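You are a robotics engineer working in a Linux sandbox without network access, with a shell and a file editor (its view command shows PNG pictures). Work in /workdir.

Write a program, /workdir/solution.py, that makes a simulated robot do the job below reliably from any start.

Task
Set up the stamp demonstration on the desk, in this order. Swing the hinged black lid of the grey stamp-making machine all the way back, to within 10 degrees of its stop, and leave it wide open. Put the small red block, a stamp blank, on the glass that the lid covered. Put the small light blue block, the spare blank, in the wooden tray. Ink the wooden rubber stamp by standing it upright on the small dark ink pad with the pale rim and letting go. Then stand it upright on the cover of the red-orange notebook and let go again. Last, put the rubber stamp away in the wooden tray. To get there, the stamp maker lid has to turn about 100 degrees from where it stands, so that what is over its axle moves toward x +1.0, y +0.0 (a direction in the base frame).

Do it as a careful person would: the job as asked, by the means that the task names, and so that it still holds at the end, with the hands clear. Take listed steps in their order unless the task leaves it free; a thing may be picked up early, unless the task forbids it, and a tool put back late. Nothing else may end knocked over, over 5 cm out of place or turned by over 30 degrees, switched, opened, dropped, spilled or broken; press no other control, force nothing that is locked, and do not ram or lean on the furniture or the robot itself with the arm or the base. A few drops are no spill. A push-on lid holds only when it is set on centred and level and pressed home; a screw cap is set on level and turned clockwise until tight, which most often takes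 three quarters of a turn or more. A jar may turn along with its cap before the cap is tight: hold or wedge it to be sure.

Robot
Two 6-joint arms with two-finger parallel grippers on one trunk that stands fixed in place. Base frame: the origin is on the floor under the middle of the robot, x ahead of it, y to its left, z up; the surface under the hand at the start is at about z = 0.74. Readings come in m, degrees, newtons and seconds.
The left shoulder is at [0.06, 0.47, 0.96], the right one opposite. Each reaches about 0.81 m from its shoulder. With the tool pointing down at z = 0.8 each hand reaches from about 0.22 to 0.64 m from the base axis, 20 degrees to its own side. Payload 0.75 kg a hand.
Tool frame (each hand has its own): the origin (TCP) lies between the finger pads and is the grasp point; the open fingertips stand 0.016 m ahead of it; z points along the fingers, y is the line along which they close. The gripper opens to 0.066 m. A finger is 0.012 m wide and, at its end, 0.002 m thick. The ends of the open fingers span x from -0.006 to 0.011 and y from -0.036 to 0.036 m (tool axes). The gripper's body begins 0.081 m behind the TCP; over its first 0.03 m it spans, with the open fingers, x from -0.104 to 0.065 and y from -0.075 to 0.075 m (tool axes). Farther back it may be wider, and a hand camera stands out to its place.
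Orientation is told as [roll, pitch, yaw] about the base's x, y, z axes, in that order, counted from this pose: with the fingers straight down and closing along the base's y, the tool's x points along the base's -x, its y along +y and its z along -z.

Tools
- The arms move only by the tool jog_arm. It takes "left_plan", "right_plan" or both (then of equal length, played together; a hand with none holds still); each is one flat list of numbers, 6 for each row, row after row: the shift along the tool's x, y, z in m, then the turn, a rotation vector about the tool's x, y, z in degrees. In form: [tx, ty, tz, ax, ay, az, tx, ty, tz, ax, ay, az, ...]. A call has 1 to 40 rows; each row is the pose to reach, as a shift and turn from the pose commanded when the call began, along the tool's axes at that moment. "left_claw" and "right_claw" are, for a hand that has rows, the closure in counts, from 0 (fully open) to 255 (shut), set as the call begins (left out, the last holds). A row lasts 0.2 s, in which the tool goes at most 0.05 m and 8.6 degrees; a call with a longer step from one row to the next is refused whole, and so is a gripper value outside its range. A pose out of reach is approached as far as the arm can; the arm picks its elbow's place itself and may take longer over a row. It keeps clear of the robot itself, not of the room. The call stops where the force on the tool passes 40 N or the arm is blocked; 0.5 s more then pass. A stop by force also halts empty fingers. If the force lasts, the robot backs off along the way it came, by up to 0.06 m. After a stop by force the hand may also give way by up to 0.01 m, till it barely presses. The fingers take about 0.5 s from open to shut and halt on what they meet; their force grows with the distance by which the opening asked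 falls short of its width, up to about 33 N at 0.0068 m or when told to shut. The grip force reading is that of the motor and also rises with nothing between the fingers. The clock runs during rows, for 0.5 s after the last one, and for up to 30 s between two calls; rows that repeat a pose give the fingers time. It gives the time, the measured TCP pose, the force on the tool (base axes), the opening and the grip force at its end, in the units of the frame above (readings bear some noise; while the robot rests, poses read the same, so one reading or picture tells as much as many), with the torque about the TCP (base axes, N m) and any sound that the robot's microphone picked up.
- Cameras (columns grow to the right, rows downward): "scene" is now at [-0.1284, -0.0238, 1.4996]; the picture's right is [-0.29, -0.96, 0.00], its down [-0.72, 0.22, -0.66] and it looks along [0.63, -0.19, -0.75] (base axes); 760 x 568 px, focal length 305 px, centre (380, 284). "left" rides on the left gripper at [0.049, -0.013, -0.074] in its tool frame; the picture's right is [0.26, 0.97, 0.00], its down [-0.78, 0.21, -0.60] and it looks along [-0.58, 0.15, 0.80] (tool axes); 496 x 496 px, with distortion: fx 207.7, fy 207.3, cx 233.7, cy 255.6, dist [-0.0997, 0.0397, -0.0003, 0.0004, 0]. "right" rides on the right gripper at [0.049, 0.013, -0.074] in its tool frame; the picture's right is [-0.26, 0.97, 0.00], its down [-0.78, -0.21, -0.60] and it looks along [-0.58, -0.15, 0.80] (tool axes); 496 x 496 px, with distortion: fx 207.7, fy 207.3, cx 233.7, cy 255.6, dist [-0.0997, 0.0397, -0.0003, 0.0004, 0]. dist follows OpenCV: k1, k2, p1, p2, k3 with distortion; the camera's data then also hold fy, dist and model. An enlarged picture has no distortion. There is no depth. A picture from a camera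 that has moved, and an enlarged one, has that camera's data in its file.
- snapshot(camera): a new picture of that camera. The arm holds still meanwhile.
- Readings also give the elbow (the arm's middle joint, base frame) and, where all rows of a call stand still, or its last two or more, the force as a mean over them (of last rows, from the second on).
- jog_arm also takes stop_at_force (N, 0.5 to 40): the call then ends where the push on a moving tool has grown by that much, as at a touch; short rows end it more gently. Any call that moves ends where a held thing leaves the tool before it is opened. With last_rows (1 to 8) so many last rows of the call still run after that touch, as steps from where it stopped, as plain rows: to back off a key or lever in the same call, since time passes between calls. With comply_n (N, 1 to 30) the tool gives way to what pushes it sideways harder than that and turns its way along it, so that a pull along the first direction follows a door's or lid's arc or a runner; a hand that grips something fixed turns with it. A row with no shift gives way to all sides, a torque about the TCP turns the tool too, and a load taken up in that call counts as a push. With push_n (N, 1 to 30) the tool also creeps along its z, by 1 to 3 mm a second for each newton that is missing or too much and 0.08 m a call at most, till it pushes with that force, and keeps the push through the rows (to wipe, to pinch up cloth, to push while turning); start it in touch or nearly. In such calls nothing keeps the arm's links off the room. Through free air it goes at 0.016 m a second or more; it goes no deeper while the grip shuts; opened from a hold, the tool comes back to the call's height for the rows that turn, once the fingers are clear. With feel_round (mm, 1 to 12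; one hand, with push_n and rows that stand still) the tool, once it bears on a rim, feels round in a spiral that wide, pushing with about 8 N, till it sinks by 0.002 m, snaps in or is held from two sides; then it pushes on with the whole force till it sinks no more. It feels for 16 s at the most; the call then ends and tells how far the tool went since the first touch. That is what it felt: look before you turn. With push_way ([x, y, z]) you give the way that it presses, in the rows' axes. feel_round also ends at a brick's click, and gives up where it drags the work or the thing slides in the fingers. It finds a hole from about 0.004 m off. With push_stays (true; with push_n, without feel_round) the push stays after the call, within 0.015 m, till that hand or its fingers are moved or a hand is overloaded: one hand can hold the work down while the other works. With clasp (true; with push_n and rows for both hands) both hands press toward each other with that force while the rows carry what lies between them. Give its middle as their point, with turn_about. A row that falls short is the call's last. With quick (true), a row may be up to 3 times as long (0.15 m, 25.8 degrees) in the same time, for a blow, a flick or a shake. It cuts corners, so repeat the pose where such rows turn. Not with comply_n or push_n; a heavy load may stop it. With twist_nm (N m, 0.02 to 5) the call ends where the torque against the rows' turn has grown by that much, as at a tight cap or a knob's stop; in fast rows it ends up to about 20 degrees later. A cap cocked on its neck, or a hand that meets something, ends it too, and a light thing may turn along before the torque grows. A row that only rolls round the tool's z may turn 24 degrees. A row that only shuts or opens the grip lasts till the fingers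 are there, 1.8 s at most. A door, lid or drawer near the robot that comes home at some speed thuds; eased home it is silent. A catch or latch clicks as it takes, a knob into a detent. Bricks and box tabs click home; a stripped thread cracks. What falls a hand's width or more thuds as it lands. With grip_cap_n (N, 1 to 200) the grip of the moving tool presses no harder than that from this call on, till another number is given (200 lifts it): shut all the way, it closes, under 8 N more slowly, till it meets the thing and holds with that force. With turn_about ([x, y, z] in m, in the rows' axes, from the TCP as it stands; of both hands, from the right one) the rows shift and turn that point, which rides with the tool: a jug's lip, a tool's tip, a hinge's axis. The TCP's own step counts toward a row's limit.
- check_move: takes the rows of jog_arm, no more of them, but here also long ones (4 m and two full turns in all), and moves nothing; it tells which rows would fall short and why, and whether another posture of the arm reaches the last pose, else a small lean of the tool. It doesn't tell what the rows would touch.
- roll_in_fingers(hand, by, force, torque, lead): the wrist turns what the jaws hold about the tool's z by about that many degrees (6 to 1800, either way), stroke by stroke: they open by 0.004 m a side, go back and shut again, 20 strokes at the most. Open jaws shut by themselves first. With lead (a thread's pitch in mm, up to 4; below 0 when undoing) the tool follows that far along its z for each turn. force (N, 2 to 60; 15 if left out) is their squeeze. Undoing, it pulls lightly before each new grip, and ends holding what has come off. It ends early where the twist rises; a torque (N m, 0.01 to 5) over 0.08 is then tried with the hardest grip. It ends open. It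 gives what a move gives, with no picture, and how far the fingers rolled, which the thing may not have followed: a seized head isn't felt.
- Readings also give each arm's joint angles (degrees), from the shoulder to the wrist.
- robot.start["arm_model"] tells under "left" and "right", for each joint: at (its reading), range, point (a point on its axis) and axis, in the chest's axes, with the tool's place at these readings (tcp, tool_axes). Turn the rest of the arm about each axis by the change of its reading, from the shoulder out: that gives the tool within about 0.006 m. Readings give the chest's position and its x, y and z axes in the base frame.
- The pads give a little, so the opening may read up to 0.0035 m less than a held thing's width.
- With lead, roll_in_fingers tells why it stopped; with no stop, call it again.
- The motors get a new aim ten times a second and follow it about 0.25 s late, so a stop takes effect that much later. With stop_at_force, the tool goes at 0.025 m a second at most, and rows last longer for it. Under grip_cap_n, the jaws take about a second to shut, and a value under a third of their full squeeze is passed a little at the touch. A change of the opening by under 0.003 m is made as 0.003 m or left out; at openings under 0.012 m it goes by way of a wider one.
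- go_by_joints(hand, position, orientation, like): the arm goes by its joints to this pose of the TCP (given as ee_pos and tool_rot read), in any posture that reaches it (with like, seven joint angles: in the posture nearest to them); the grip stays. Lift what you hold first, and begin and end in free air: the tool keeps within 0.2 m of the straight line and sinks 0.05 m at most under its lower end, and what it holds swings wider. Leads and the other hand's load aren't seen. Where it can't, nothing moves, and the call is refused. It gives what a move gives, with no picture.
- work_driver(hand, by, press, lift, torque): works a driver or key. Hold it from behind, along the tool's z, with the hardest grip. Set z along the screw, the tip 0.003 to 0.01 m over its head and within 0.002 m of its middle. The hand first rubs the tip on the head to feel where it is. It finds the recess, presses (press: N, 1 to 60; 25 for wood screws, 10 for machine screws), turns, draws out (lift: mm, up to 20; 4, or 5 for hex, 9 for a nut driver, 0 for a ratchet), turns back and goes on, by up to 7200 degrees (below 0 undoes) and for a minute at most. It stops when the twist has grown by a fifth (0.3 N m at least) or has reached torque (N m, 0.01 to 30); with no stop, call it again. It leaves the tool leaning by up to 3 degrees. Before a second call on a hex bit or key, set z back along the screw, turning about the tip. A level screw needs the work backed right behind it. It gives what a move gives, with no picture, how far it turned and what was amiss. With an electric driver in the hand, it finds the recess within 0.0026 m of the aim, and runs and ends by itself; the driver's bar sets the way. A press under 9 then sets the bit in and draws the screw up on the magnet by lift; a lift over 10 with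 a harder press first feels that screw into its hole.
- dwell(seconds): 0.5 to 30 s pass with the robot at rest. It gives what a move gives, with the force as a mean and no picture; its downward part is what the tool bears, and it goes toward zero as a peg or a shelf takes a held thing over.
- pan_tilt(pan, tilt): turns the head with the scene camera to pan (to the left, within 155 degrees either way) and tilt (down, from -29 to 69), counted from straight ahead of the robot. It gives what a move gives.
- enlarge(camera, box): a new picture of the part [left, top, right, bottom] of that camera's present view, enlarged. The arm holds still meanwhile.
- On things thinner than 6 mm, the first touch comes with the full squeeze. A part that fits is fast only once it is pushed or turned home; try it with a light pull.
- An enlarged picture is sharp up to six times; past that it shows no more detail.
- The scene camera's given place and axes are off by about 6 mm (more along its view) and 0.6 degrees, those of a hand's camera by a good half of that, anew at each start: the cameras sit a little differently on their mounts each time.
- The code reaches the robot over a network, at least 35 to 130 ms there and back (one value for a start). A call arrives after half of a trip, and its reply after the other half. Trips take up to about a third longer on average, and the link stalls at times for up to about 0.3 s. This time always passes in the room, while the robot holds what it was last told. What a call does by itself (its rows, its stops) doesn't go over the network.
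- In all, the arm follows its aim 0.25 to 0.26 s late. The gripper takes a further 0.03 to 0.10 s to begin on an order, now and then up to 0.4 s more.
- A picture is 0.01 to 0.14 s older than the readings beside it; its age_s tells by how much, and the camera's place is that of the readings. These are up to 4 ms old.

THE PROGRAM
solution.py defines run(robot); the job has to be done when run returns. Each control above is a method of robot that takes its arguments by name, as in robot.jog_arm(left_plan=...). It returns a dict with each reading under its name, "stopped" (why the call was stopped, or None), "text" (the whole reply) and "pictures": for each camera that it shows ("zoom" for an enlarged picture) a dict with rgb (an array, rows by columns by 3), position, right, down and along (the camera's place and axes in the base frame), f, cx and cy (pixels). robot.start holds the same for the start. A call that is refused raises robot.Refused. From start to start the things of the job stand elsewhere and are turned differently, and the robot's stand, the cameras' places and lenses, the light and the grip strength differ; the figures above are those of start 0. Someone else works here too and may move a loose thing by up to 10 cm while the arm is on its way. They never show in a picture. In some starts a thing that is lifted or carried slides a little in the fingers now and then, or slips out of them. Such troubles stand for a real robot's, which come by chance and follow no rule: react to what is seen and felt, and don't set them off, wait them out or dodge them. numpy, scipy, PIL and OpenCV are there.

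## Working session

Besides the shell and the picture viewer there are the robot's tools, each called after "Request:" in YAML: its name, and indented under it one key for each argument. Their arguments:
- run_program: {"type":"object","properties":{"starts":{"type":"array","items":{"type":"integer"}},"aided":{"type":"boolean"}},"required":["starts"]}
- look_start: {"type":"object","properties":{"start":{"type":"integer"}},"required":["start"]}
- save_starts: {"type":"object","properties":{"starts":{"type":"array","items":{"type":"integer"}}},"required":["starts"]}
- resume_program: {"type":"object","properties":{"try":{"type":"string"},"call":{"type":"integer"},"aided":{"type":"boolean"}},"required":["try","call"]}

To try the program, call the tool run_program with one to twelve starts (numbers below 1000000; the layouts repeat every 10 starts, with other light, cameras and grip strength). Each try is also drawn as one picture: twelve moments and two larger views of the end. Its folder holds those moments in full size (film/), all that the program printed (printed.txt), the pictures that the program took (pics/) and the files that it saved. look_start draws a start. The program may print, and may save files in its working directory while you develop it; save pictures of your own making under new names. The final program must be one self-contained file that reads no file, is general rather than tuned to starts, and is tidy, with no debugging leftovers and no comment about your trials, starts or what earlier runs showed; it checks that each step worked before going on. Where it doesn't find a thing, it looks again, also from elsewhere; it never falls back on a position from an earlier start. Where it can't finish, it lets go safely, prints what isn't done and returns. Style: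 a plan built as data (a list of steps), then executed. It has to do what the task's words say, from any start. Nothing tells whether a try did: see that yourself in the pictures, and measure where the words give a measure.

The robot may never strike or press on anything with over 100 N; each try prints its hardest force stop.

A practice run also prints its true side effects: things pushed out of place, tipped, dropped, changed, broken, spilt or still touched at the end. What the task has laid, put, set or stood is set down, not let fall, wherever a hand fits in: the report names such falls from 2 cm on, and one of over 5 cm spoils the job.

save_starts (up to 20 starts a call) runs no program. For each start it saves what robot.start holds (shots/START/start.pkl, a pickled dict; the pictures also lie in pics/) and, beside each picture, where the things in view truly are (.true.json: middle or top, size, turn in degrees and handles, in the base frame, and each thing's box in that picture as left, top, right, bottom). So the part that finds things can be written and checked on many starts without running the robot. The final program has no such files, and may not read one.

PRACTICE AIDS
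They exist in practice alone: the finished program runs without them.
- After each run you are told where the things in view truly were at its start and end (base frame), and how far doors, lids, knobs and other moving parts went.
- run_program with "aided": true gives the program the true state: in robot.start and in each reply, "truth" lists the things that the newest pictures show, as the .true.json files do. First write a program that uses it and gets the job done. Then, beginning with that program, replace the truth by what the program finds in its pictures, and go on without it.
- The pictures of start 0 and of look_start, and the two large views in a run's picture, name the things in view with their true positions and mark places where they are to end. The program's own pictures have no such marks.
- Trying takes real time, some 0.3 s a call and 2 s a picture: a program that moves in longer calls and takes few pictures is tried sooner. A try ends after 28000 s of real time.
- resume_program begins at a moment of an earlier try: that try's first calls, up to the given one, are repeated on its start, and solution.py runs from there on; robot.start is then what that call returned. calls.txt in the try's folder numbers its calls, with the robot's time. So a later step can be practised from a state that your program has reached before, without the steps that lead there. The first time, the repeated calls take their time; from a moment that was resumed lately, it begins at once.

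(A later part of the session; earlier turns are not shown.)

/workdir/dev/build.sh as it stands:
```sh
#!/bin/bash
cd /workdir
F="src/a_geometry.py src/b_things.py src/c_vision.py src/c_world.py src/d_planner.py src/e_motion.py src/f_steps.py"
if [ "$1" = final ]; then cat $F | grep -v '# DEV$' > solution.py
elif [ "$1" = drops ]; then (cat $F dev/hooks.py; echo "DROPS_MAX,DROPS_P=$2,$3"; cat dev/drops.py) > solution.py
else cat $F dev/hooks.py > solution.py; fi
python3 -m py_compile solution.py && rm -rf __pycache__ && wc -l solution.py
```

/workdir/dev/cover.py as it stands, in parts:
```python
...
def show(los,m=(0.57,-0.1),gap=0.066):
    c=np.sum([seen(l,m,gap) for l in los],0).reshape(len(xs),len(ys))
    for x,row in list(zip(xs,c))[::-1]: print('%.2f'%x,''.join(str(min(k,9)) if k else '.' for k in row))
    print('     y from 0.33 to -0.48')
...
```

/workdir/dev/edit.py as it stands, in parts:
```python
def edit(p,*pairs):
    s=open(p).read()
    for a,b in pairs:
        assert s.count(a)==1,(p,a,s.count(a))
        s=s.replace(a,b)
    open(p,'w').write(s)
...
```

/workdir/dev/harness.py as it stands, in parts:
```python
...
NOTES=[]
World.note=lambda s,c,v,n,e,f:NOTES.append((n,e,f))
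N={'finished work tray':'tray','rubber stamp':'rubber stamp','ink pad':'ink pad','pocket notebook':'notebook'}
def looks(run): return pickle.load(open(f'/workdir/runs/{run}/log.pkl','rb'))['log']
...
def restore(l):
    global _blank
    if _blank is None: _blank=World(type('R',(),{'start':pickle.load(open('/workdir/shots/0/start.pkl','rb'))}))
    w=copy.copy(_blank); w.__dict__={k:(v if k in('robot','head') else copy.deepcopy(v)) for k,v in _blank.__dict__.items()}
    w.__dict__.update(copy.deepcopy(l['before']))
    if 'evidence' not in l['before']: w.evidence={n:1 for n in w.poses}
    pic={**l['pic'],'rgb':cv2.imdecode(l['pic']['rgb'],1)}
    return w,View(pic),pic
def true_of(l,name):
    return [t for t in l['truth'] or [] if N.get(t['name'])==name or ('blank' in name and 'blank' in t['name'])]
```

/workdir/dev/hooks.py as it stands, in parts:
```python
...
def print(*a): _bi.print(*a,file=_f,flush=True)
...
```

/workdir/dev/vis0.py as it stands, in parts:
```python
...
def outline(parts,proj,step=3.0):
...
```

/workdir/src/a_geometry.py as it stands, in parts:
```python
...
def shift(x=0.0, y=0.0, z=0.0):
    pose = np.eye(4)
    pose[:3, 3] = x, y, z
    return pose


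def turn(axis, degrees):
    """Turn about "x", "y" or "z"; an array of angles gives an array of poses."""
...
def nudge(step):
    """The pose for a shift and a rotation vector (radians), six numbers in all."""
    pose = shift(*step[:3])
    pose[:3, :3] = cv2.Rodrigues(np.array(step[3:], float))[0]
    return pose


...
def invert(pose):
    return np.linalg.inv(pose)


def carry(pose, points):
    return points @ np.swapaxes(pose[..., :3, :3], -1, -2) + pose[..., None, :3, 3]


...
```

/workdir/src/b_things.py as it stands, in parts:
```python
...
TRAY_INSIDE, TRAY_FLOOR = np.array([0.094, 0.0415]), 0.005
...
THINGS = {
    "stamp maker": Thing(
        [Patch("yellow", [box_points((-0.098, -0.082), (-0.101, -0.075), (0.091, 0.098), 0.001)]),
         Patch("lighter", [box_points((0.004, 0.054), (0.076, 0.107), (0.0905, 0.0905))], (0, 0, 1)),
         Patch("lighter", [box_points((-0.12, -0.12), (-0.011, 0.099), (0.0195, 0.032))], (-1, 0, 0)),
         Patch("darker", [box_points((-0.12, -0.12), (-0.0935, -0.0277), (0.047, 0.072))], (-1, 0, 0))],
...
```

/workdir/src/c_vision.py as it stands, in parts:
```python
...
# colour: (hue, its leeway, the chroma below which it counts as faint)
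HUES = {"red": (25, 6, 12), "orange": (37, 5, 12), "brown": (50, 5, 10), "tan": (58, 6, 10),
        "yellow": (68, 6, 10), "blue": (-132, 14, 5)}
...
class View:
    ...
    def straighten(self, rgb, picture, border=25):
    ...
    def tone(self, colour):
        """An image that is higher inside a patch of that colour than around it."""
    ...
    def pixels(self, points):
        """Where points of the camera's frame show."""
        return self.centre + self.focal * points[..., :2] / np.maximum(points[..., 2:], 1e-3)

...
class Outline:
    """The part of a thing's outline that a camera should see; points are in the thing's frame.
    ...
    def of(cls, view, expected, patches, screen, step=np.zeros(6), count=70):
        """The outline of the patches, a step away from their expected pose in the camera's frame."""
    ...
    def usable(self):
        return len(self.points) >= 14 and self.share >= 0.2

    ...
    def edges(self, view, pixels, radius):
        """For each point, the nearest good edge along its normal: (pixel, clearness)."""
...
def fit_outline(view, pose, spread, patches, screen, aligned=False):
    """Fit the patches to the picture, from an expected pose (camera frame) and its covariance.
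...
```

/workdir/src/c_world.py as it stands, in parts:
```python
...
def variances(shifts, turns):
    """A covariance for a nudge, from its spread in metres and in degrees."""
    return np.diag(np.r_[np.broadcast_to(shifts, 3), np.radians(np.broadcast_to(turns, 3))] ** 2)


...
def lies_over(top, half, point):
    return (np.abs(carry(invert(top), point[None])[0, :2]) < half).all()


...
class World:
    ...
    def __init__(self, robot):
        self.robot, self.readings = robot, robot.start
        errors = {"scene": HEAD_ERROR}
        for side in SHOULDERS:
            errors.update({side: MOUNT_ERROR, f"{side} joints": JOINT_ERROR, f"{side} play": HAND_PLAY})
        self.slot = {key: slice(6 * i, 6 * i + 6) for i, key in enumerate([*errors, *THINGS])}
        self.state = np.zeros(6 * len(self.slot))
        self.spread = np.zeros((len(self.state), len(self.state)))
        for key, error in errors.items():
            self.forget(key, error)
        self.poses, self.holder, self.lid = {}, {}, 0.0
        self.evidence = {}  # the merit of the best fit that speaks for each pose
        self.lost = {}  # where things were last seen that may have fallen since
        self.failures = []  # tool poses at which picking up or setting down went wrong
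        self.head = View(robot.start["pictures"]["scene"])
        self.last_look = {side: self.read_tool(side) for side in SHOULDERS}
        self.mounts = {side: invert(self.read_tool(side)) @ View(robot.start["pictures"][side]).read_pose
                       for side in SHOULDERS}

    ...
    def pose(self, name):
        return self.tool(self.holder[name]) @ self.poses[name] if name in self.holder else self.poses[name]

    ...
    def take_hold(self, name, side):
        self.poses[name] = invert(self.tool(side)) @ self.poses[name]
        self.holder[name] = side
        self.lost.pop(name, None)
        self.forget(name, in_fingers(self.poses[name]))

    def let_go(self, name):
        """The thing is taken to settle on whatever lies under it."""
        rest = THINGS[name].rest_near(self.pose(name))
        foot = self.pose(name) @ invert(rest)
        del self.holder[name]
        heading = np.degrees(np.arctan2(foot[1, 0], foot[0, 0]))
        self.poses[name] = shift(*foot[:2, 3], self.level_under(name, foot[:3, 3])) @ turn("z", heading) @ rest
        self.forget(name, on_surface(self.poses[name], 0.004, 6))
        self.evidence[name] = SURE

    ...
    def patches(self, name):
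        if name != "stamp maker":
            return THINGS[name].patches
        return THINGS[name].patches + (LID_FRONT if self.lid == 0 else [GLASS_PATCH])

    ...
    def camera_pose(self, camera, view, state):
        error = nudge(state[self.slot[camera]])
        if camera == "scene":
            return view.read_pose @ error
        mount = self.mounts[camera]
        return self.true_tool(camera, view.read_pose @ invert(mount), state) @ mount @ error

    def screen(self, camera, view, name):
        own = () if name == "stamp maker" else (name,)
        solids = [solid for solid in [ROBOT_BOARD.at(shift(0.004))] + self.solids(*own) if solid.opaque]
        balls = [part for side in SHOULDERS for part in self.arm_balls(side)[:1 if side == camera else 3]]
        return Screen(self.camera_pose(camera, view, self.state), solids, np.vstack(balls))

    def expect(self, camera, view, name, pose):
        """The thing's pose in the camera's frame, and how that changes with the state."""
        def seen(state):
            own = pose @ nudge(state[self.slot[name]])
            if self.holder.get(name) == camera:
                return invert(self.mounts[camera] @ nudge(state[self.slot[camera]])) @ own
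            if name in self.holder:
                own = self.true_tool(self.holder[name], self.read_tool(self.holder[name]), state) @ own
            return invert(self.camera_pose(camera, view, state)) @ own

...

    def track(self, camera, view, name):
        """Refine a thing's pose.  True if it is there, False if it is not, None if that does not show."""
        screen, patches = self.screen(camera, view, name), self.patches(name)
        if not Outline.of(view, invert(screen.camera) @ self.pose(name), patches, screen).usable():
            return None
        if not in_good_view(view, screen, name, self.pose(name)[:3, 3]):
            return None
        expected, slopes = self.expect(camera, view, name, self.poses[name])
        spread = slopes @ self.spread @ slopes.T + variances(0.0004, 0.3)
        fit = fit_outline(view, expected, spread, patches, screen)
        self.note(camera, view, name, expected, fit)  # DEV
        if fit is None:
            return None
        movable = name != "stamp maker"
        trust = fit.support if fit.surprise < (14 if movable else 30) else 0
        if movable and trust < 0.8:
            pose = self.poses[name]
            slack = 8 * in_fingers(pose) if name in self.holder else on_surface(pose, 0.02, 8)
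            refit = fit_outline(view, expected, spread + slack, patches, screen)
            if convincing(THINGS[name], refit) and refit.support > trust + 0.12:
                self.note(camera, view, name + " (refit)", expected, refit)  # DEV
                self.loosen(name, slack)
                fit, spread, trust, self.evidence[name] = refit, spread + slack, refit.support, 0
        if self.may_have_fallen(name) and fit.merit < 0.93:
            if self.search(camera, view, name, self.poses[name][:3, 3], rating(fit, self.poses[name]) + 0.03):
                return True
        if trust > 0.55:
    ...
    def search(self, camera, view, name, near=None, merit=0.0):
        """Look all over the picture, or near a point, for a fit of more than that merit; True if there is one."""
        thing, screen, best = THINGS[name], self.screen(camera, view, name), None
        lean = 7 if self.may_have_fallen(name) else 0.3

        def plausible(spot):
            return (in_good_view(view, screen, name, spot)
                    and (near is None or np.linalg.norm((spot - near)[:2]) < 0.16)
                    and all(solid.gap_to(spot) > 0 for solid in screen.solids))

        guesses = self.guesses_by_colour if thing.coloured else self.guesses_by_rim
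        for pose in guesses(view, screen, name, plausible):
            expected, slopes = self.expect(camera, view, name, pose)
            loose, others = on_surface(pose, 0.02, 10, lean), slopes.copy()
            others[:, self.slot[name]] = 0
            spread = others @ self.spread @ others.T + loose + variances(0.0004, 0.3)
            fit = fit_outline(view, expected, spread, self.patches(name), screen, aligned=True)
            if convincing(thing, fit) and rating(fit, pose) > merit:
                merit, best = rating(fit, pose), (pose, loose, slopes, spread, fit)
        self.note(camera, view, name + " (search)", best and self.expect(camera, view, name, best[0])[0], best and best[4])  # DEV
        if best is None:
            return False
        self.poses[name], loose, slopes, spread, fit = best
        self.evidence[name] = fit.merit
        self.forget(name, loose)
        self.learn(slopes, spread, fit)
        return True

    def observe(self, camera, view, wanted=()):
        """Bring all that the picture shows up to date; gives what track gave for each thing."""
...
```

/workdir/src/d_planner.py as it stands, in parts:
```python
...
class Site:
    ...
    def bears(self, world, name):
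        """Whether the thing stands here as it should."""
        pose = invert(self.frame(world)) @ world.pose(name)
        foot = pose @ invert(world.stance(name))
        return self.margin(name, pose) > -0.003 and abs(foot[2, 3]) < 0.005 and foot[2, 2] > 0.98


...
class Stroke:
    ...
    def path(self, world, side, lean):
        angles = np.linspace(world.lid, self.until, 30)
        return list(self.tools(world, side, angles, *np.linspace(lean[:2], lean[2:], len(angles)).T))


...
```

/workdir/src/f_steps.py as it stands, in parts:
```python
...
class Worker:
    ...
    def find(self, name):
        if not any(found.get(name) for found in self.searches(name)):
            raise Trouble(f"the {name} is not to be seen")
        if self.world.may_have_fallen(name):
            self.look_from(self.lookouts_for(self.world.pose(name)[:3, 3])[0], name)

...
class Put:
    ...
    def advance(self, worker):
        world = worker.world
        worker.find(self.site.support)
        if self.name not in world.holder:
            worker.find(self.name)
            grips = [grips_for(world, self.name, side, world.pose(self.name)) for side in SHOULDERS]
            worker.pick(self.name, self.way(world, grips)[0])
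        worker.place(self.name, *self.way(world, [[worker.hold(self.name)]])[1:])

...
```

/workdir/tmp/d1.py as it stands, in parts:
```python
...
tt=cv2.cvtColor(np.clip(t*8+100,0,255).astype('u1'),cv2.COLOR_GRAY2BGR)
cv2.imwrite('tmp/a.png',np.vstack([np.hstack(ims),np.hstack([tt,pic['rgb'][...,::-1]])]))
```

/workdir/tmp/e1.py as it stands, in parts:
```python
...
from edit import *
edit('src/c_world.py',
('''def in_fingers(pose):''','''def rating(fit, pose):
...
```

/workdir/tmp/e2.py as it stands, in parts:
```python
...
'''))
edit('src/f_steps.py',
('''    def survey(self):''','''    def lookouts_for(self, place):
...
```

```bash
cd /workdir; cat > dev/intray_collect.py <<'EOF'
exec(open('/workdir/dev/harness.py').read())
import glob,os
out=[]
for d in sorted(glob.glob('runs/013*')+glob.glob('runs/022*')+glob.glob('runs/024*')+glob.glob('runs/014*')):
    r=os.path.basename(d); L=looks(r); sel=[]
    for i,l in enumerate(L):
        t=true_of(l,'rubber stamp'); tr=true_of(l,'tray')
        b=l['before']
        if t and tr and 'rubber stamp' in b['poses'] and np.linalg.norm(np.subtract(t[0]['centre'],tr[0]['centre'])[:2])<0.07 and t[0]['tilt']<15:
            sel.append((r,i,{k:v for k,v in l.items() if k!='overlay'}))
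    hand=[s for s in sel if s[2]['cam']!='scene']; head=[s for s in sel if s[2]['cam']=='scene']
    out+=hand[-5:]+head[-5:-2]
pickle.dump(out,open('tmp/intray.pkl','wb')); print(len(out))
EOF
python3 dev/intray_collect.py; cat > tmp/hue.py <<'EOF'
exec(open('/workdir/dev/harness.py').read())
S=pickle.load(open('tmp/intray.pkl','rb'))
def mask(view,cam,pose,hulls,er):
    m=np.zeros(view.light.shape,'u1')
    for h in hulls:
        p=view.pixels(carry(invert(cam)@pose,h)); cv2.fillConvexPoly(m,cv2.convexHull(np.clip(p,-2000,2000).astype('i4')),1)
    return (cv2.erode if er>0 else cv2.dilate)(m,np.ones((abs(er),abs(er))))>0
last=None; seen=set()
for r,i,l in S:
    k=(r,l['cam'])
    if k in seen or 'rubber stamp' in l['before']['holder']: continue
    seen.add(k)
    w,v,pic=restore(l); cam=w.camera_pose(l['cam'],v,w.state)
    ms=mask(v,cam,w.pose('rubber stamp'),THINGS['rubber stamp'].patches[0].hulls,7)
    mt=mask(v,cam,w.pose('tray'),THINGS['tray'].patches[0].hulls,7)&~mask(v,cam,w.pose('rubber stamp'),THINGS['rubber stamp'].patches[0].hulls,-9)
    h=np.degrees(np.angle(v.tint)); c=np.abs(v.tint); warm=(h>25)&(h<90)&(c>8)
    f=lambda m:(np.percentile(h[m&warm],(10,50,90)).round().astype(int).tolist(),int(np.median(c[m&warm])),int(np.median(v.light[m&warm])))
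    if r!=last: print(); print(r[9:],end=' '); last=r
    print(l['cam'][0],'S',*f(ms),'T',*f(mt),end=' | ')
EOF
python3 tmp/hue.py
```

```text
246

410 l S [46, 49, 52] 40 83 T [54, 57, 60] 35 93 | s S [49, 51, 53] 42 83 T [53, 57, 59] 31 77 | 
411 l S [48, 51, 54] 45 101 T [55, 59, 61] 40 108 | s S [49, 51, 54] 39 86 T [54, 57, 59] 37 93 | 
412 l S [47, 50, 52] 41 89 T [54, 55, 58] 37 92 | s S [47, 49, 52] 34 71 T [53, 56, 59] 29 74 | 
413 l S [48, 50, 52] 43 85 T [54, 57, 60] 38 93 | s S [45, 49, 52] 35 74 T [52, 57, 59] 31 76 | 
414 l S [49, 52, 54] 40 84 T [55, 59, 60] 33 82 | s S [49, 52, 55] 37 75 T [53, 57, 60] 32 85 | 
415 l S [50, 53, 54] 47 93 T [55, 58, 60] 36 90 | s S [47, 50, 53] 34 73 T [53, 56, 58] 29 77 | 
416 l S [49, 51, 53] 67 117 T [52, 56, 58] 38 92 | s S [49, 51, 53] 42 84 T [54, 57, 59] 31 84 | 
417 l S [49, 51, 53] 45 86 T [54, 58, 60] 39 96 | s S [47, 50, 53] 38 89 T [52, 56, 59] 33 84 | 
418 l S [48, 51, 54] 44 86 T [55, 59, 61] 41 108 | s S [50, 53, 56] 39 85 T [55, 59, 61] 36 96 | 
419 l S [48, 52, 54] 53 130 T [53, 56, 59] 44 111 | s S [47, 51, 54] 36 70 T [50, 57, 60] 28 67 | 
420 l S [47, 50, 52] 36 75 T [55, 58, 60] 35 88 | s S [49, 52, 54] 40 83 T [53, 57, 60] 31 79 | 
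421 l S [48, 51, 56] 53 124 T [53, 57, 59] 42 105 | s S [48, 51, 53] 31 72 T [54, 57, 59] 30 75 | 
422 l S [50, 53, 55] 53 110 T [57, 59, 60] 39 106 | s S [49, 52, 54] 41 101 T [54, 58, 61] 31 80 | 
423 l S [48, 50, 53] 45 87 T [54, 57, 59] 38 92 | s S [45, 50, 53] 36 72 T [53, 57, 59] 30 75 | 
424 l S [49, 52, 55] 44 91 T [56, 58, 60] 38 98 | s S [48, 51, 54] 35 77 T [52, 56, 59] 29 80 | 
425 l S [48, 50, 53] 49 99 T [55, 58, 59] 40 103 | s S [47, 50, 53] 39 86 T [53, 57, 59] 34 96 | 
426 l S [50, 52, 54] 70 115 T [54, 57, 59] 40 92 | s S [47, 49, 52] 42 83 T [52, 56, 58] 31 82 | 
427 l S [49, 51, 54] 38 72 T [55, 59, 61] 34 85 | s S [49, 52, 54] 36 81 T [55, 58, 60] 31 80 | 
428 l S [49, 53, 55] 50 99 T [54, 59, 61] 41 106 | s S [47, 50, 52] 41 89 T [53, 56, 58] 37 97 | 
429 l S [50, 53, 55] 57 137 T [55, 57, 60] 44 111 | s S [46, 49, 51] 45 98 T [50, 54, 56] 33 78 | 
440 l S [47, 49, 52] 38 82 T [54, 58, 60] 35 93 | s S [47, 50, 52] 41 86 T [51, 55, 58] 33 82 | 
441 l S [49, 51, 54] 48 100 T [55, 58, 60] 40 102 | s S [48, 51, 53] 34 74 T [53, 56, 58] 32 79 | 
442 l S [49, 51, 53] 47 99 T [55, 57, 59] 41 105 | s S [46, 49, 51] 37 80 T [52, 56, 58] 31 79 | 
443 l S [47, 50, 53] 50 95 T [52, 56, 59] 41 102 | s S [46, 50, 53] 38 81 T [52, 58, 60] 32 77 | 
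444 l S [49, 52, 54] 46 101 T [54, 58, 60] 39 99 | s S [48, 51, 54] 37 77 T [53, 57, 59] 29 80 | 
445 l S [48, 51, 53] 45 102 T [56, 58, 60] 38 97 | s S [48, 51, 53] 35 75 T [53, 57, 59] 29 73 | 
446 l S [49, 51, 52] 77 132 T [52, 56, 57] 42 97 | s S [50, 52, 54] 36 74 T [54, 57, 59] 30 78 | 
447 l S [48, 50, 53] 40 77 T [53, 58, 59] 36 89 | s S [49, 51, 53] 29 63 T [54, 57, 59] 25 61 | 
448 l S [49, 51, 54] 42 84 T [55, 59, 61] 38 101 | s S [48, 51, 53] 38 85 T [54, 57, 59] 34 91 | 
449 l S [49, 51, 54] 61 136 T [53, 56, 58] 48 115 | s S [48, 51, 53] 41 103 T [53, 57, 59] 33 80 | 
5005 l S [49, 52, 53] 44 87 T [54, 57, 58] 31 80 | s S [46, 51, 53] 43 94 T [53, 57, 59] 35 90 | 
```

```bash
cd /workdir; cat > dev/other_collect.py <<'EOF'
exec(open('/workdir/dev/harness.py').read())
import glob,os
out=[]; rng=np.random.default_rng(0)
for d in sorted(glob.glob('runs/013*')+glob.glob('runs/022*')+glob.glob('runs/024*')):
    r=os.path.basename(d); L=looks(r); sel=[]
    for i,l in enumerate(L):
        t=true_of(l,'rubber stamp'); b=l['before']
        if t and 'rubber stamp' in b['poses'] and t[0]['centre'][0]<0.45 and t[0]['tilt']<15 and 'rubber stamp' in l['wanted']:
            sel.append((r,i,{k:v for k,v in l.items() if k!='overlay'}))
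    out+=[sel[i] for i in rng.choice(len(sel),8,replace=False)]
pickle.dump(out,open('tmp/others.pkl','wb')); print(len(out))
EOF
python3 dev/other_collect.py; cat > tmp/hue2.py <<'EOF'
exec(open('/workdir/dev/harness.py').read())
opts=eval(sys.argv[2])
S=pickle.load(open(sys.argv[1],'rb')); res={o:[] for o in opts}; name='rubber stamp'
for r,i,l in S:
    w,v,pic=restore(l); cam=l['cam']
    w.observe(cam,v,())
    t=true_of(l,name)[0]; tr=true_of(l,'tray')
    scr=w.screen(cam,v,name)
    if name not in w.poses: continue
    e,sl=w.expect(cam,v,name,w.poses[name]); sp=sl@w.spread@sl.T+variances(0.002,3)
    for o in opts:
        HUES['brown']=o; v.tones.pop('brown',None)
        f=fit_outline(v,e,sp,w.patches(name),scr)
        g=fit_outline(v,e@shift(0,0,0)@turn('z',90)@shift(0.0,0.03),sp,w.patches(name),scr)
        if f: res[o].append((cam=='scene',name in w.holder,f.support,f.clearness,g.support if g else np.nan))
    HUES['brown']=(50,5,10)
for o in opts:
    a=np.array(res[o],float); print(o,end=' ')
    for lab,m in (('head',a[:,0]==1),('hand',(a[:,0]==0)&(a[:,1]==0)),('held',(a[:,0]==0)&(a[:,1]==1))):
        print(lab,np.percentile(a[m,2],(0,10,50)).round(2),'c%.2f'%a[m,3].mean(),'wrong%.2f'%np.nanpercentile(a[m,4],90),end=' | ')
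    print()
EOF
O="[(50,5,10),(49,5,10),(48,5,10),(47,5,10),(49,4,10),(48,4,10),(48,4,6),(50,3.5,8),(47,6,10)]"; python3 tmp/hue2.py tmp/intray.pkl "$O" > tmp/h1.txt & python3 tmp/hue2.py tmp/others.pkl "$O" > tmp/h2.txt; wait; cat tmp/h1.txt; echo; cat tmp/h2.txt
```

```text
168
(50, 5, 10) head [0.49 0.58 0.7 ] c0.61 wrong0.20 | hand [0.58 0.66 0.76] c0.66 wrong0.24 | held [0.34 0.6  0.75] c0.72 wrong0.30 | 
(49, 5, 10) head [0.56 0.64 0.74] c0.68 wrong0.22 | hand [0.64 0.72 0.8 ] c0.74 wrong0.24 | held [0.32 0.62 0.8 ] c0.77 wrong0.26 | 
(48, 5, 10) head [0.56 0.62 0.74] c0.72 wrong0.22 | hand [0.6  0.69 0.79] c0.78 wrong0.22 | held [0.27 0.6  0.8 ] c0.80 wrong0.26 | 
(47, 5, 10) head [0.5  0.59 0.72] c0.73 wrong0.21 | hand [0.59 0.66 0.76] c0.79 wrong0.22 | held [0.35 0.62 0.79] c0.81 wrong0.25 | 
(49, 4, 10) head [0.55 0.62 0.74] c0.73 wrong0.22 | hand [0.6  0.69 0.78] c0.79 wrong0.22 | held [0.32 0.62 0.8 ] c0.81 wrong0.25 | 
(48, 4, 10) head [0.52 0.58 0.72] c0.75 wrong0.21 | hand [0.58 0.67 0.76] c0.80 wrong0.23 | held [0.37 0.6  0.8 ] c0.82 wrong0.22 | 
(48, 4, 6) head [0.54 0.6  0.72] c0.77 wrong0.23 | hand [0.6  0.67 0.77] c0.82 wrong0.25 | held [0.44 0.62 0.8 ] c0.84 wrong0.26 | 
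(50, 3.5, 8) head [0.55 0.62 0.72] c0.73 wrong0.24 | hand [0.61 0.71 0.79] c0.80 wrong0.26 | held [0.35 0.63 0.8 ] c0.81 wrong0.32 | 
(47, 6, 10) head [0.52 0.62 0.75] c0.70 wrong0.20 | hand [0.6  0.68 0.79] c0.76 wrong0.21 | held [0.31 0.59 0.81] c0.78 wrong0.25 | 

(50, 5, 10) head [0.78 0.87 0.95] c0.94 wrong0.12 | hand [0.81 0.87 0.94] c0.98 wrong0.09 | held [0.84 0.91 0.96] c0.97 wrong0.26 | 
(49, 5, 10) head [0.82 0.88 0.95] c0.94 wrong0.15 | hand [0.81 0.86 0.95] c0.98 wrong0.16 | held [0.82 0.9  0.96] c0.96 wrong0.30 | 
(48, 5, 10) head [0.82 0.86 0.95] c0.93 wrong0.19 | hand [0.78 0.86 0.94] c0.98 wrong0.15 | held [0.82 0.87 0.95] c0.95 wrong0.29 | 
(47, 5, 10) head [0.76 0.85 0.93] c0.91 wrong0.19 | hand [0.68 0.84 0.92] c0.96 wrong0.22 | held [0.76 0.82 0.93] c0.92 wrong0.29 | 
(49, 4, 10) head [0.78 0.83 0.9 ] c0.91 wrong0.12 | hand [0.73 0.86 0.93] c0.98 wrong0.07 | held [0.75 0.85 0.95] c0.95 wrong0.23 | 
(48, 4, 10) head [0.79 0.83 0.9 ] c0.90 wrong0.12 | hand [0.67 0.85 0.93] c0.97 wrong0.10 | held [0.7  0.82 0.93] c0.94 wrong0.25 | 
(48, 4, 6) head [0.8  0.83 0.91] c0.93 wrong0.20 | hand [0.68 0.86 0.93] c0.98 wrong0.17 | held [0.78 0.83 0.94] c0.95 wrong0.29 | 
(50, 3.5, 8) head [0.75 0.78 0.9 ] c0.91 wrong0.12 | hand [0.77 0.84 0.93] c0.98 wrong0.09 | held [0.82 0.87 0.96] c0.96 wrong0.24 | 
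(47, 6, 10) head [0.74 0.86 0.95] c0.90 wrong0.18 | hand [0.71 0.84 0.93] c0.95 wrong0.22 | held [0.29 0.82 0.93] c0.90 wrong0.32 | 
```

```bash
cd /workdir; cat > tmp/hue3.py <<'EOF'
exec(open('/workdir/dev/harness.py').read())
HUES['brown']=(49,5,10)
S=pickle.load(open('tmp/intray.pkl','rb')); name='rubber stamp'; R=[]
for r,i,l in S:
    if r[9:] not in('417','415','5005','446','411','440'): continue
    w,v,pic=restore(l); cam=l['cam']
    w.observe(cam,v,())
    scr=w.screen(cam,v,name)
    e,sl=w.expect(cam,v,name,w.poses[name]); sp=sl@w.spread@sl.T+variances(0.002,3)
    f=fit_outline(v,e,sp,w.patches(name),scr)
    if not f: continue
    o=Outline.of(v,e,w.patches(name),scr,f.step); px=v.pixels(carry(e@nudge(f.step),o.points))
    pixel=max(1,0.0007*v.focal/np.linalg.norm(e[:3,3])); fo,cl=o.edges(v,px,2.5*pixel); miss=((fo-px)*o.normals).sum(1)
    if 'dist' in pic:
        u=copy.copy(v); u.centre=u.centre-25; u.valid=np.ones(pic['rgb'].shape[:2],'f4'); im=np.clip(u.straighten(pic['rgb'].astype('f4'),pic),0,255).astype('u1')
    else: im=pic['rgb']
    c=px.mean(0); h=np.ptp(px,axis=0).max()*0.7; M=np.array([[130/h,0,130-c[0]*130/h],[0,130/h,130-c[1]*130/h]])
    a=cv2.warpAffine(im[...,::-1].copy(),M,(260,260)); a=np.clip(a*1.5,0,255).astype('u1'); b=cv2.cvtColor(np.clip(cv2.warpAffine(v.tone('brown'),M,(260,260))*5,0,255).astype('u1'),8)
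    for p,k,m in zip(px,cl,miss):
        q=M@np.r_[p,1]; cv2.circle(b,(int(q[0]),int(q[1])),1,(0,0,255) if k<=0.3 else (0,255,0) if abs(m)<1.2*pixel else (255,128,0),-1)
    cv2.putText(a,f'{r[9:]} {cam} {f.support:.2f} px{pixel:.1f}',(3,15),0,0.5,(0,255,255),1)
    R.append((cam=='scene',f.support,np.vstack([a,b])))
rows=[np.hstack([x[2] for x in sorted([x for x in R if x[0]==k],key=lambda x:x[1])[:10:2]]) for k in (True,False)]
cv2.imwrite('tmp/a.png',np.vstack(rows))
EOF
python3 tmp/hue3.py
```

```text
(no output)
```

View /workdir/tmp/a.png

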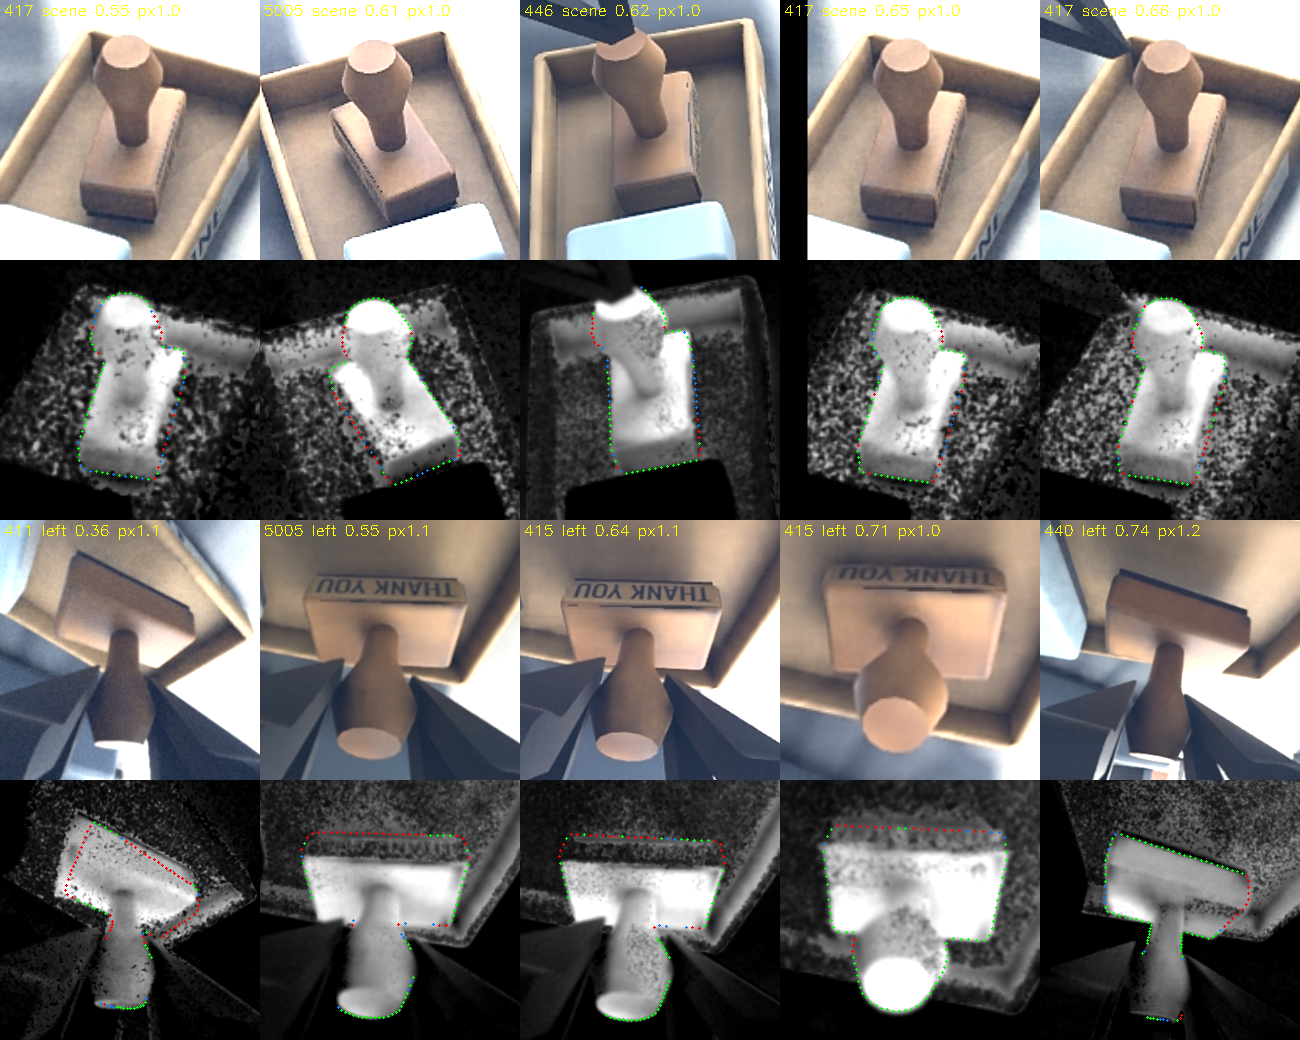

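```bash
cd /workdir; cat > tmp/hue4.py <<'EOF'
s=open('/workdir/tmp/hue2.py').read()
s=s.replace("HUES['brown']=o; v.tones.pop('brown',None)","HUES['brown']=o[:3]; v.tones.pop('brown',None); t0=v.tint\n        if o[3]: v.tint=cv2.GaussianBlur(t0.real,(0,0),o[3])+1j*cv2.GaussianBlur(t0.imag,(0,0),o[3])\n        v.tone('brown'); v.tint=t0")
exec(s)
EOF
cat > tmp/fp.py <<'EOF'
exec(open('/workdir/dev/harness.py').read())
import glob,os
HUES['brown']=(49,5,10); name='rubber stamp'; res=[]
convincing0=convincing
def convincing(thing,fit): return fit is not None and fit.share>=0.35 and fit.surprise<=20
for d in sorted(glob.glob('runs/022*')):
    r=os.path.basename(d); L=looks(r); sel=[l for l in L if 'tray' in l['wanted'] and name not in l['before']['holder'] and true_of(l,'tray') and name in l['before']['poses'] and l['before']['poses'][name][0,3]<0.45]
    for l in [x for x in sel if x['cam']=='scene'][-2:]+[x for x in sel if x['cam']!='scene'][:1]:
        row=[]
        for lost in (False,True):
            w,v,pic=restore(l); w.observe(l['cam'],v,()); del w.poses[name]
            if lost: w.lost[name]=w.pose('tray')[:3,3]
            NOTES.clear(); w.search(l['cam'],v,name,w.pose('tray')[:3,3]); f=NOTES[-1][2]
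            ok=f and np.linalg.norm((w.pose(name)-w.pose('tray'))[:2,3])<0.11
            row.append((round(f.support,2),round(f.share,2)) if ok else None)
        print(r[-3:],l['cam'][0],row,end=' ; ')
    print()
EOF
O="[(49,5,10,0),(49,5,10,0.7),(49,5,10,1.1),(49,5,10,1.6),(49,4.5,8,1.1)]"; (python3 tmp/hue4.py tmp/intray.pkl "$O";  python3 tmp/hue4.py tmp/others.pkl "$O") > tmp/h1.txt & python3 tmp/fp.py 2>&1 | sed 's/np.float64//g' > tmp/h2.txt; wait; cat tmp/h1.txt; echo; cat tmp/h2.txt
```

```text
(49, 5, 10, 0) head [0.56 0.64 0.74] c0.68 wrong0.22 | hand [0.64 0.72 0.8 ] c0.74 wrong0.24 | held [0.32 0.62 0.8 ] c0.77 wrong0.26 | 
(49, 5, 10, 0.7) head [0.57 0.64 0.75] c0.68 wrong0.22 | hand [0.64 0.72 0.8 ] c0.73 wrong0.25 | held [0.33 0.63 0.8 ] c0.77 wrong0.27 | 
(49, 5, 10, 1.1) head [0.56 0.63 0.76] c0.66 wrong0.20 | hand [0.63 0.7  0.79] c0.71 wrong0.23 | held [0.3  0.61 0.79] c0.75 wrong0.27 | 
(49, 5, 10, 1.6) head [0.52 0.61 0.74] c0.63 wrong0.18 | hand [0.59 0.69 0.78] c0.68 wrong0.23 | held [0.32 0.58 0.78] c0.72 wrong0.24 | 
(49, 4.5, 8, 1.1) head [0.57 0.63 0.76] c0.71 wrong0.20 | hand [0.65 0.7  0.79] c0.77 wrong0.25 | held [0.3  0.62 0.8 ] c0.80 wrong0.27 | 
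(49, 5, 10, 0) head [0.82 0.88 0.95] c0.94 wrong0.15 | hand [0.81 0.86 0.95] c0.98 wrong0.16 | held [0.82 0.9  0.96] c0.96 wrong0.30 | 
(49, 5, 10, 0.7) head [0.82 0.86 0.94] c0.94 wrong0.16 | hand [0.74 0.85 0.94] c0.98 wrong0.17 | held [0.83 0.91 0.96] c0.97 wrong0.29 | 
(49, 5, 10, 1.1) head [0.81 0.83 0.93] c0.93 wrong0.16 | hand [0.77 0.85 0.94] c0.98 wrong0.12 | held [0.8  0.9  0.96] c0.96 wrong0.30 | 
(49, 5, 10, 1.6) head [0.77 0.81 0.92] c0.92 wrong0.15 | hand [0.75 0.83 0.94] c0.97 wrong0.13 | held [0.69 0.89 0.96] c0.95 wrong0.33 | 
(49, 4.5, 8, 1.1) head [0.8  0.83 0.92] c0.94 wrong0.16 | hand [0.78 0.85 0.94] c0.98 wrong0.12 | held [0.79 0.88 0.96] c0.97 wrong0.31 | 

440 s [((0.32), 0.41), None] ; 440 s [((0.33), 0.94), ((0.45), 0.94)] ; 440 l [None, ((0.47), 0.5)] ; 
441 s [None, ((0.41), 0.59)] ; 441 s [None, None] ; 441 l [((0.3), 0.72), ((0.39), 0.73)] ; 
442 s [((0.41), 0.96), ((0.56), 0.47)] ; 442 s [((0.38), 0.88), ((0.48), 0.86)] ; 442 l [None, ((0.35), 0.69)] ; 
443 s [((0.38), 0.61), ((0.36), 0.95)] ; 443 s [((0.28), 0.7), ((0.35), 0.97)] ; 443 l [((0.38), 0.71), ((0.42), 0.71)] ; 
444 s [((0.25), 0.87), ((0.52), 0.39)] ; 444 s [((0.23), 0.92), ((0.32), 0.96)] ; 444 l [((0.23), 0.5), ((0.41), 0.6)] ; 
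445 s [((0.4), 0.73), ((0.42), 0.75)] ; 445 s [((0.46), 0.69), ((0.43), 0.7)] ; 445 l [None, ((0.36), 0.71)] ; 
446 s [None, None] ; 446 s [((0.37), 0.87), ((0.4), 0.88)] ; 446 l [((0.44), 0.61), ((0.45), 0.63)] ; 
447 s [((0.41), 0.84), ((0.43), 0.85)] ; 447 s [None, ((0.47), 0.84)] ; 447 l [None, ((0.39), 0.9)] ; 
448 s [((0.37), 0.86), ((0.39), 0.86)] ; 448 s [((0.37), 0.86), ((0.45), 0.84)] ; 448 l [None, None] ; 
449 s [None, None] ; 449 s [((0.39), 0.63), ((0.45), 0.61)] ; 449 l [None, ((0.27), 0.62)] ; 
```

```bash
cd /workdir; python3 - <<'EOF'
import sys; sys.path.insert(0,'dev')
from edit import *
edit('src/c_vision.py',('"brown": (50, 5, 10)','"brown": (49, 5, 10)'))
edit('src/c_world.py',
('''    def track(self, camera, view, name):
''','''    def fit(self, view, screen, name, expected, spread, aligned=False):
        """Fit a thing's outline.  Against the tray's wood, less of the wooden stamp's has to show."""
        fit = fit_outline(view, expected, spread, self.patches(name), screen, aligned)
        if fit and name == "rubber stamp" and "tray" in self.poses:
            if lies_over(self.poses["tray"], TRAY_INSIDE + 0.015, (screen.camera @ expected)[:3, 3]):
                fit.support **= 0.7
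        return fit

    def track(self, camera, view, name):
'''),
('''        screen, patches = self.screen(camera, view, name), self.patches(name)
        if not Outline.of(view, invert(screen.camera) @ self.pose(name), patches, screen).usable():
''','''        screen = self.screen(camera, view, name)
        if not Outline.of(view, invert(screen.camera) @ self.pose(name), self.patches(name), screen).usable():
'''),
("fit = fit_outline(view, expected, spread, patches, screen)","fit = self.fit(view, screen, name, expected, spread)"),
("refit = fit_outline(view, expected, spread + slack, patches, screen)","refit = self.fit(view, screen, name, expected, spread + slack)"),
("fit = fit_outline(view, expected, spread, self.patches(name), screen, aligned=True)","fit = self.fit(view, screen, name, expected, spread, aligned=True)"),
('''        self.failures = []''','''        self.set_down = set()  # the things that were let go on purpose when last held
        self.failures = []'''),
('''        self.lost.pop(name, None)
''','''        self.lost.pop(name, None)
        self.set_down.discard(name)
'''),
('''        del self.holder[name]
        heading''','''        del self.holder[name]
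        self.set_down.add(name)
        heading'''))
edit('src/f_steps.py',
('''            worker.find(self.name)
            grips =''','''            worker.find(self.name)
            if self.name in world.set_down and self.site.bears(world, self.name):
                return
            grips ='''))
EOF
cat > tmp/chk5.py <<'EOF'
exec(open('/workdir/dev/harness.py').read())
S=pickle.load(open('tmp/intray.pkl','rb')); name='rubber stamp'; import collections
c=collections.Counter(); bad=[]
for r,i,l in S:
    if name in l['before']['holder']: continue
    t=true_of(l,name)[0]
    w,v,pic=restore(l); f=w.observe(l['cam'],v,(name,)); c['track',l['cam'],f[name]]+=1
    if i%2: continue
    del w.poses[name]; w.lost[name]=w.pose('tray')[:3,3]
    ok=w.search(l['cam'],v,name)
    good=ok and np.linalg.norm((w.pose(name)@shift(z=0.037))[:3,3]-t['centre'])<0.016 and w.pose(name)[2,2]>0.95
    c['search',l['cam'],'good' if good else 'wrong' if ok else 'none']+=1
    if ok and not good: bad.append((r,i,np.round((w.pose(name)@shift(z=0.037))[:3,3]-t['centre'],3),round(w.pose(name)[2,2],2)))
print(sorted(c.items(),key=str)); print(bad)
EOF
time python3 tmp/chk5.py
```

```text
[(('search', 'left', 'good'), 12), (('search', 'left', 'none'), 1), (('search', 'scene', 'good'), 37), (('search', 'scene', 'none'), 10), (('search', 'scene', 'wrong'), 1), (('track', 'left', True), 31), (('track', 'scene', None), 7), (('track', 'scene', True), 86)]
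[('014_start421', 116, array([ 0.015, -0.008, -0.001]), np.float64(1.0))]
real	1m37.746s
user	1m39.260s
sys	0m0.887s
```

```bash
cd /workdir; dev/build.sh
```

```text
1938 solution.py
```

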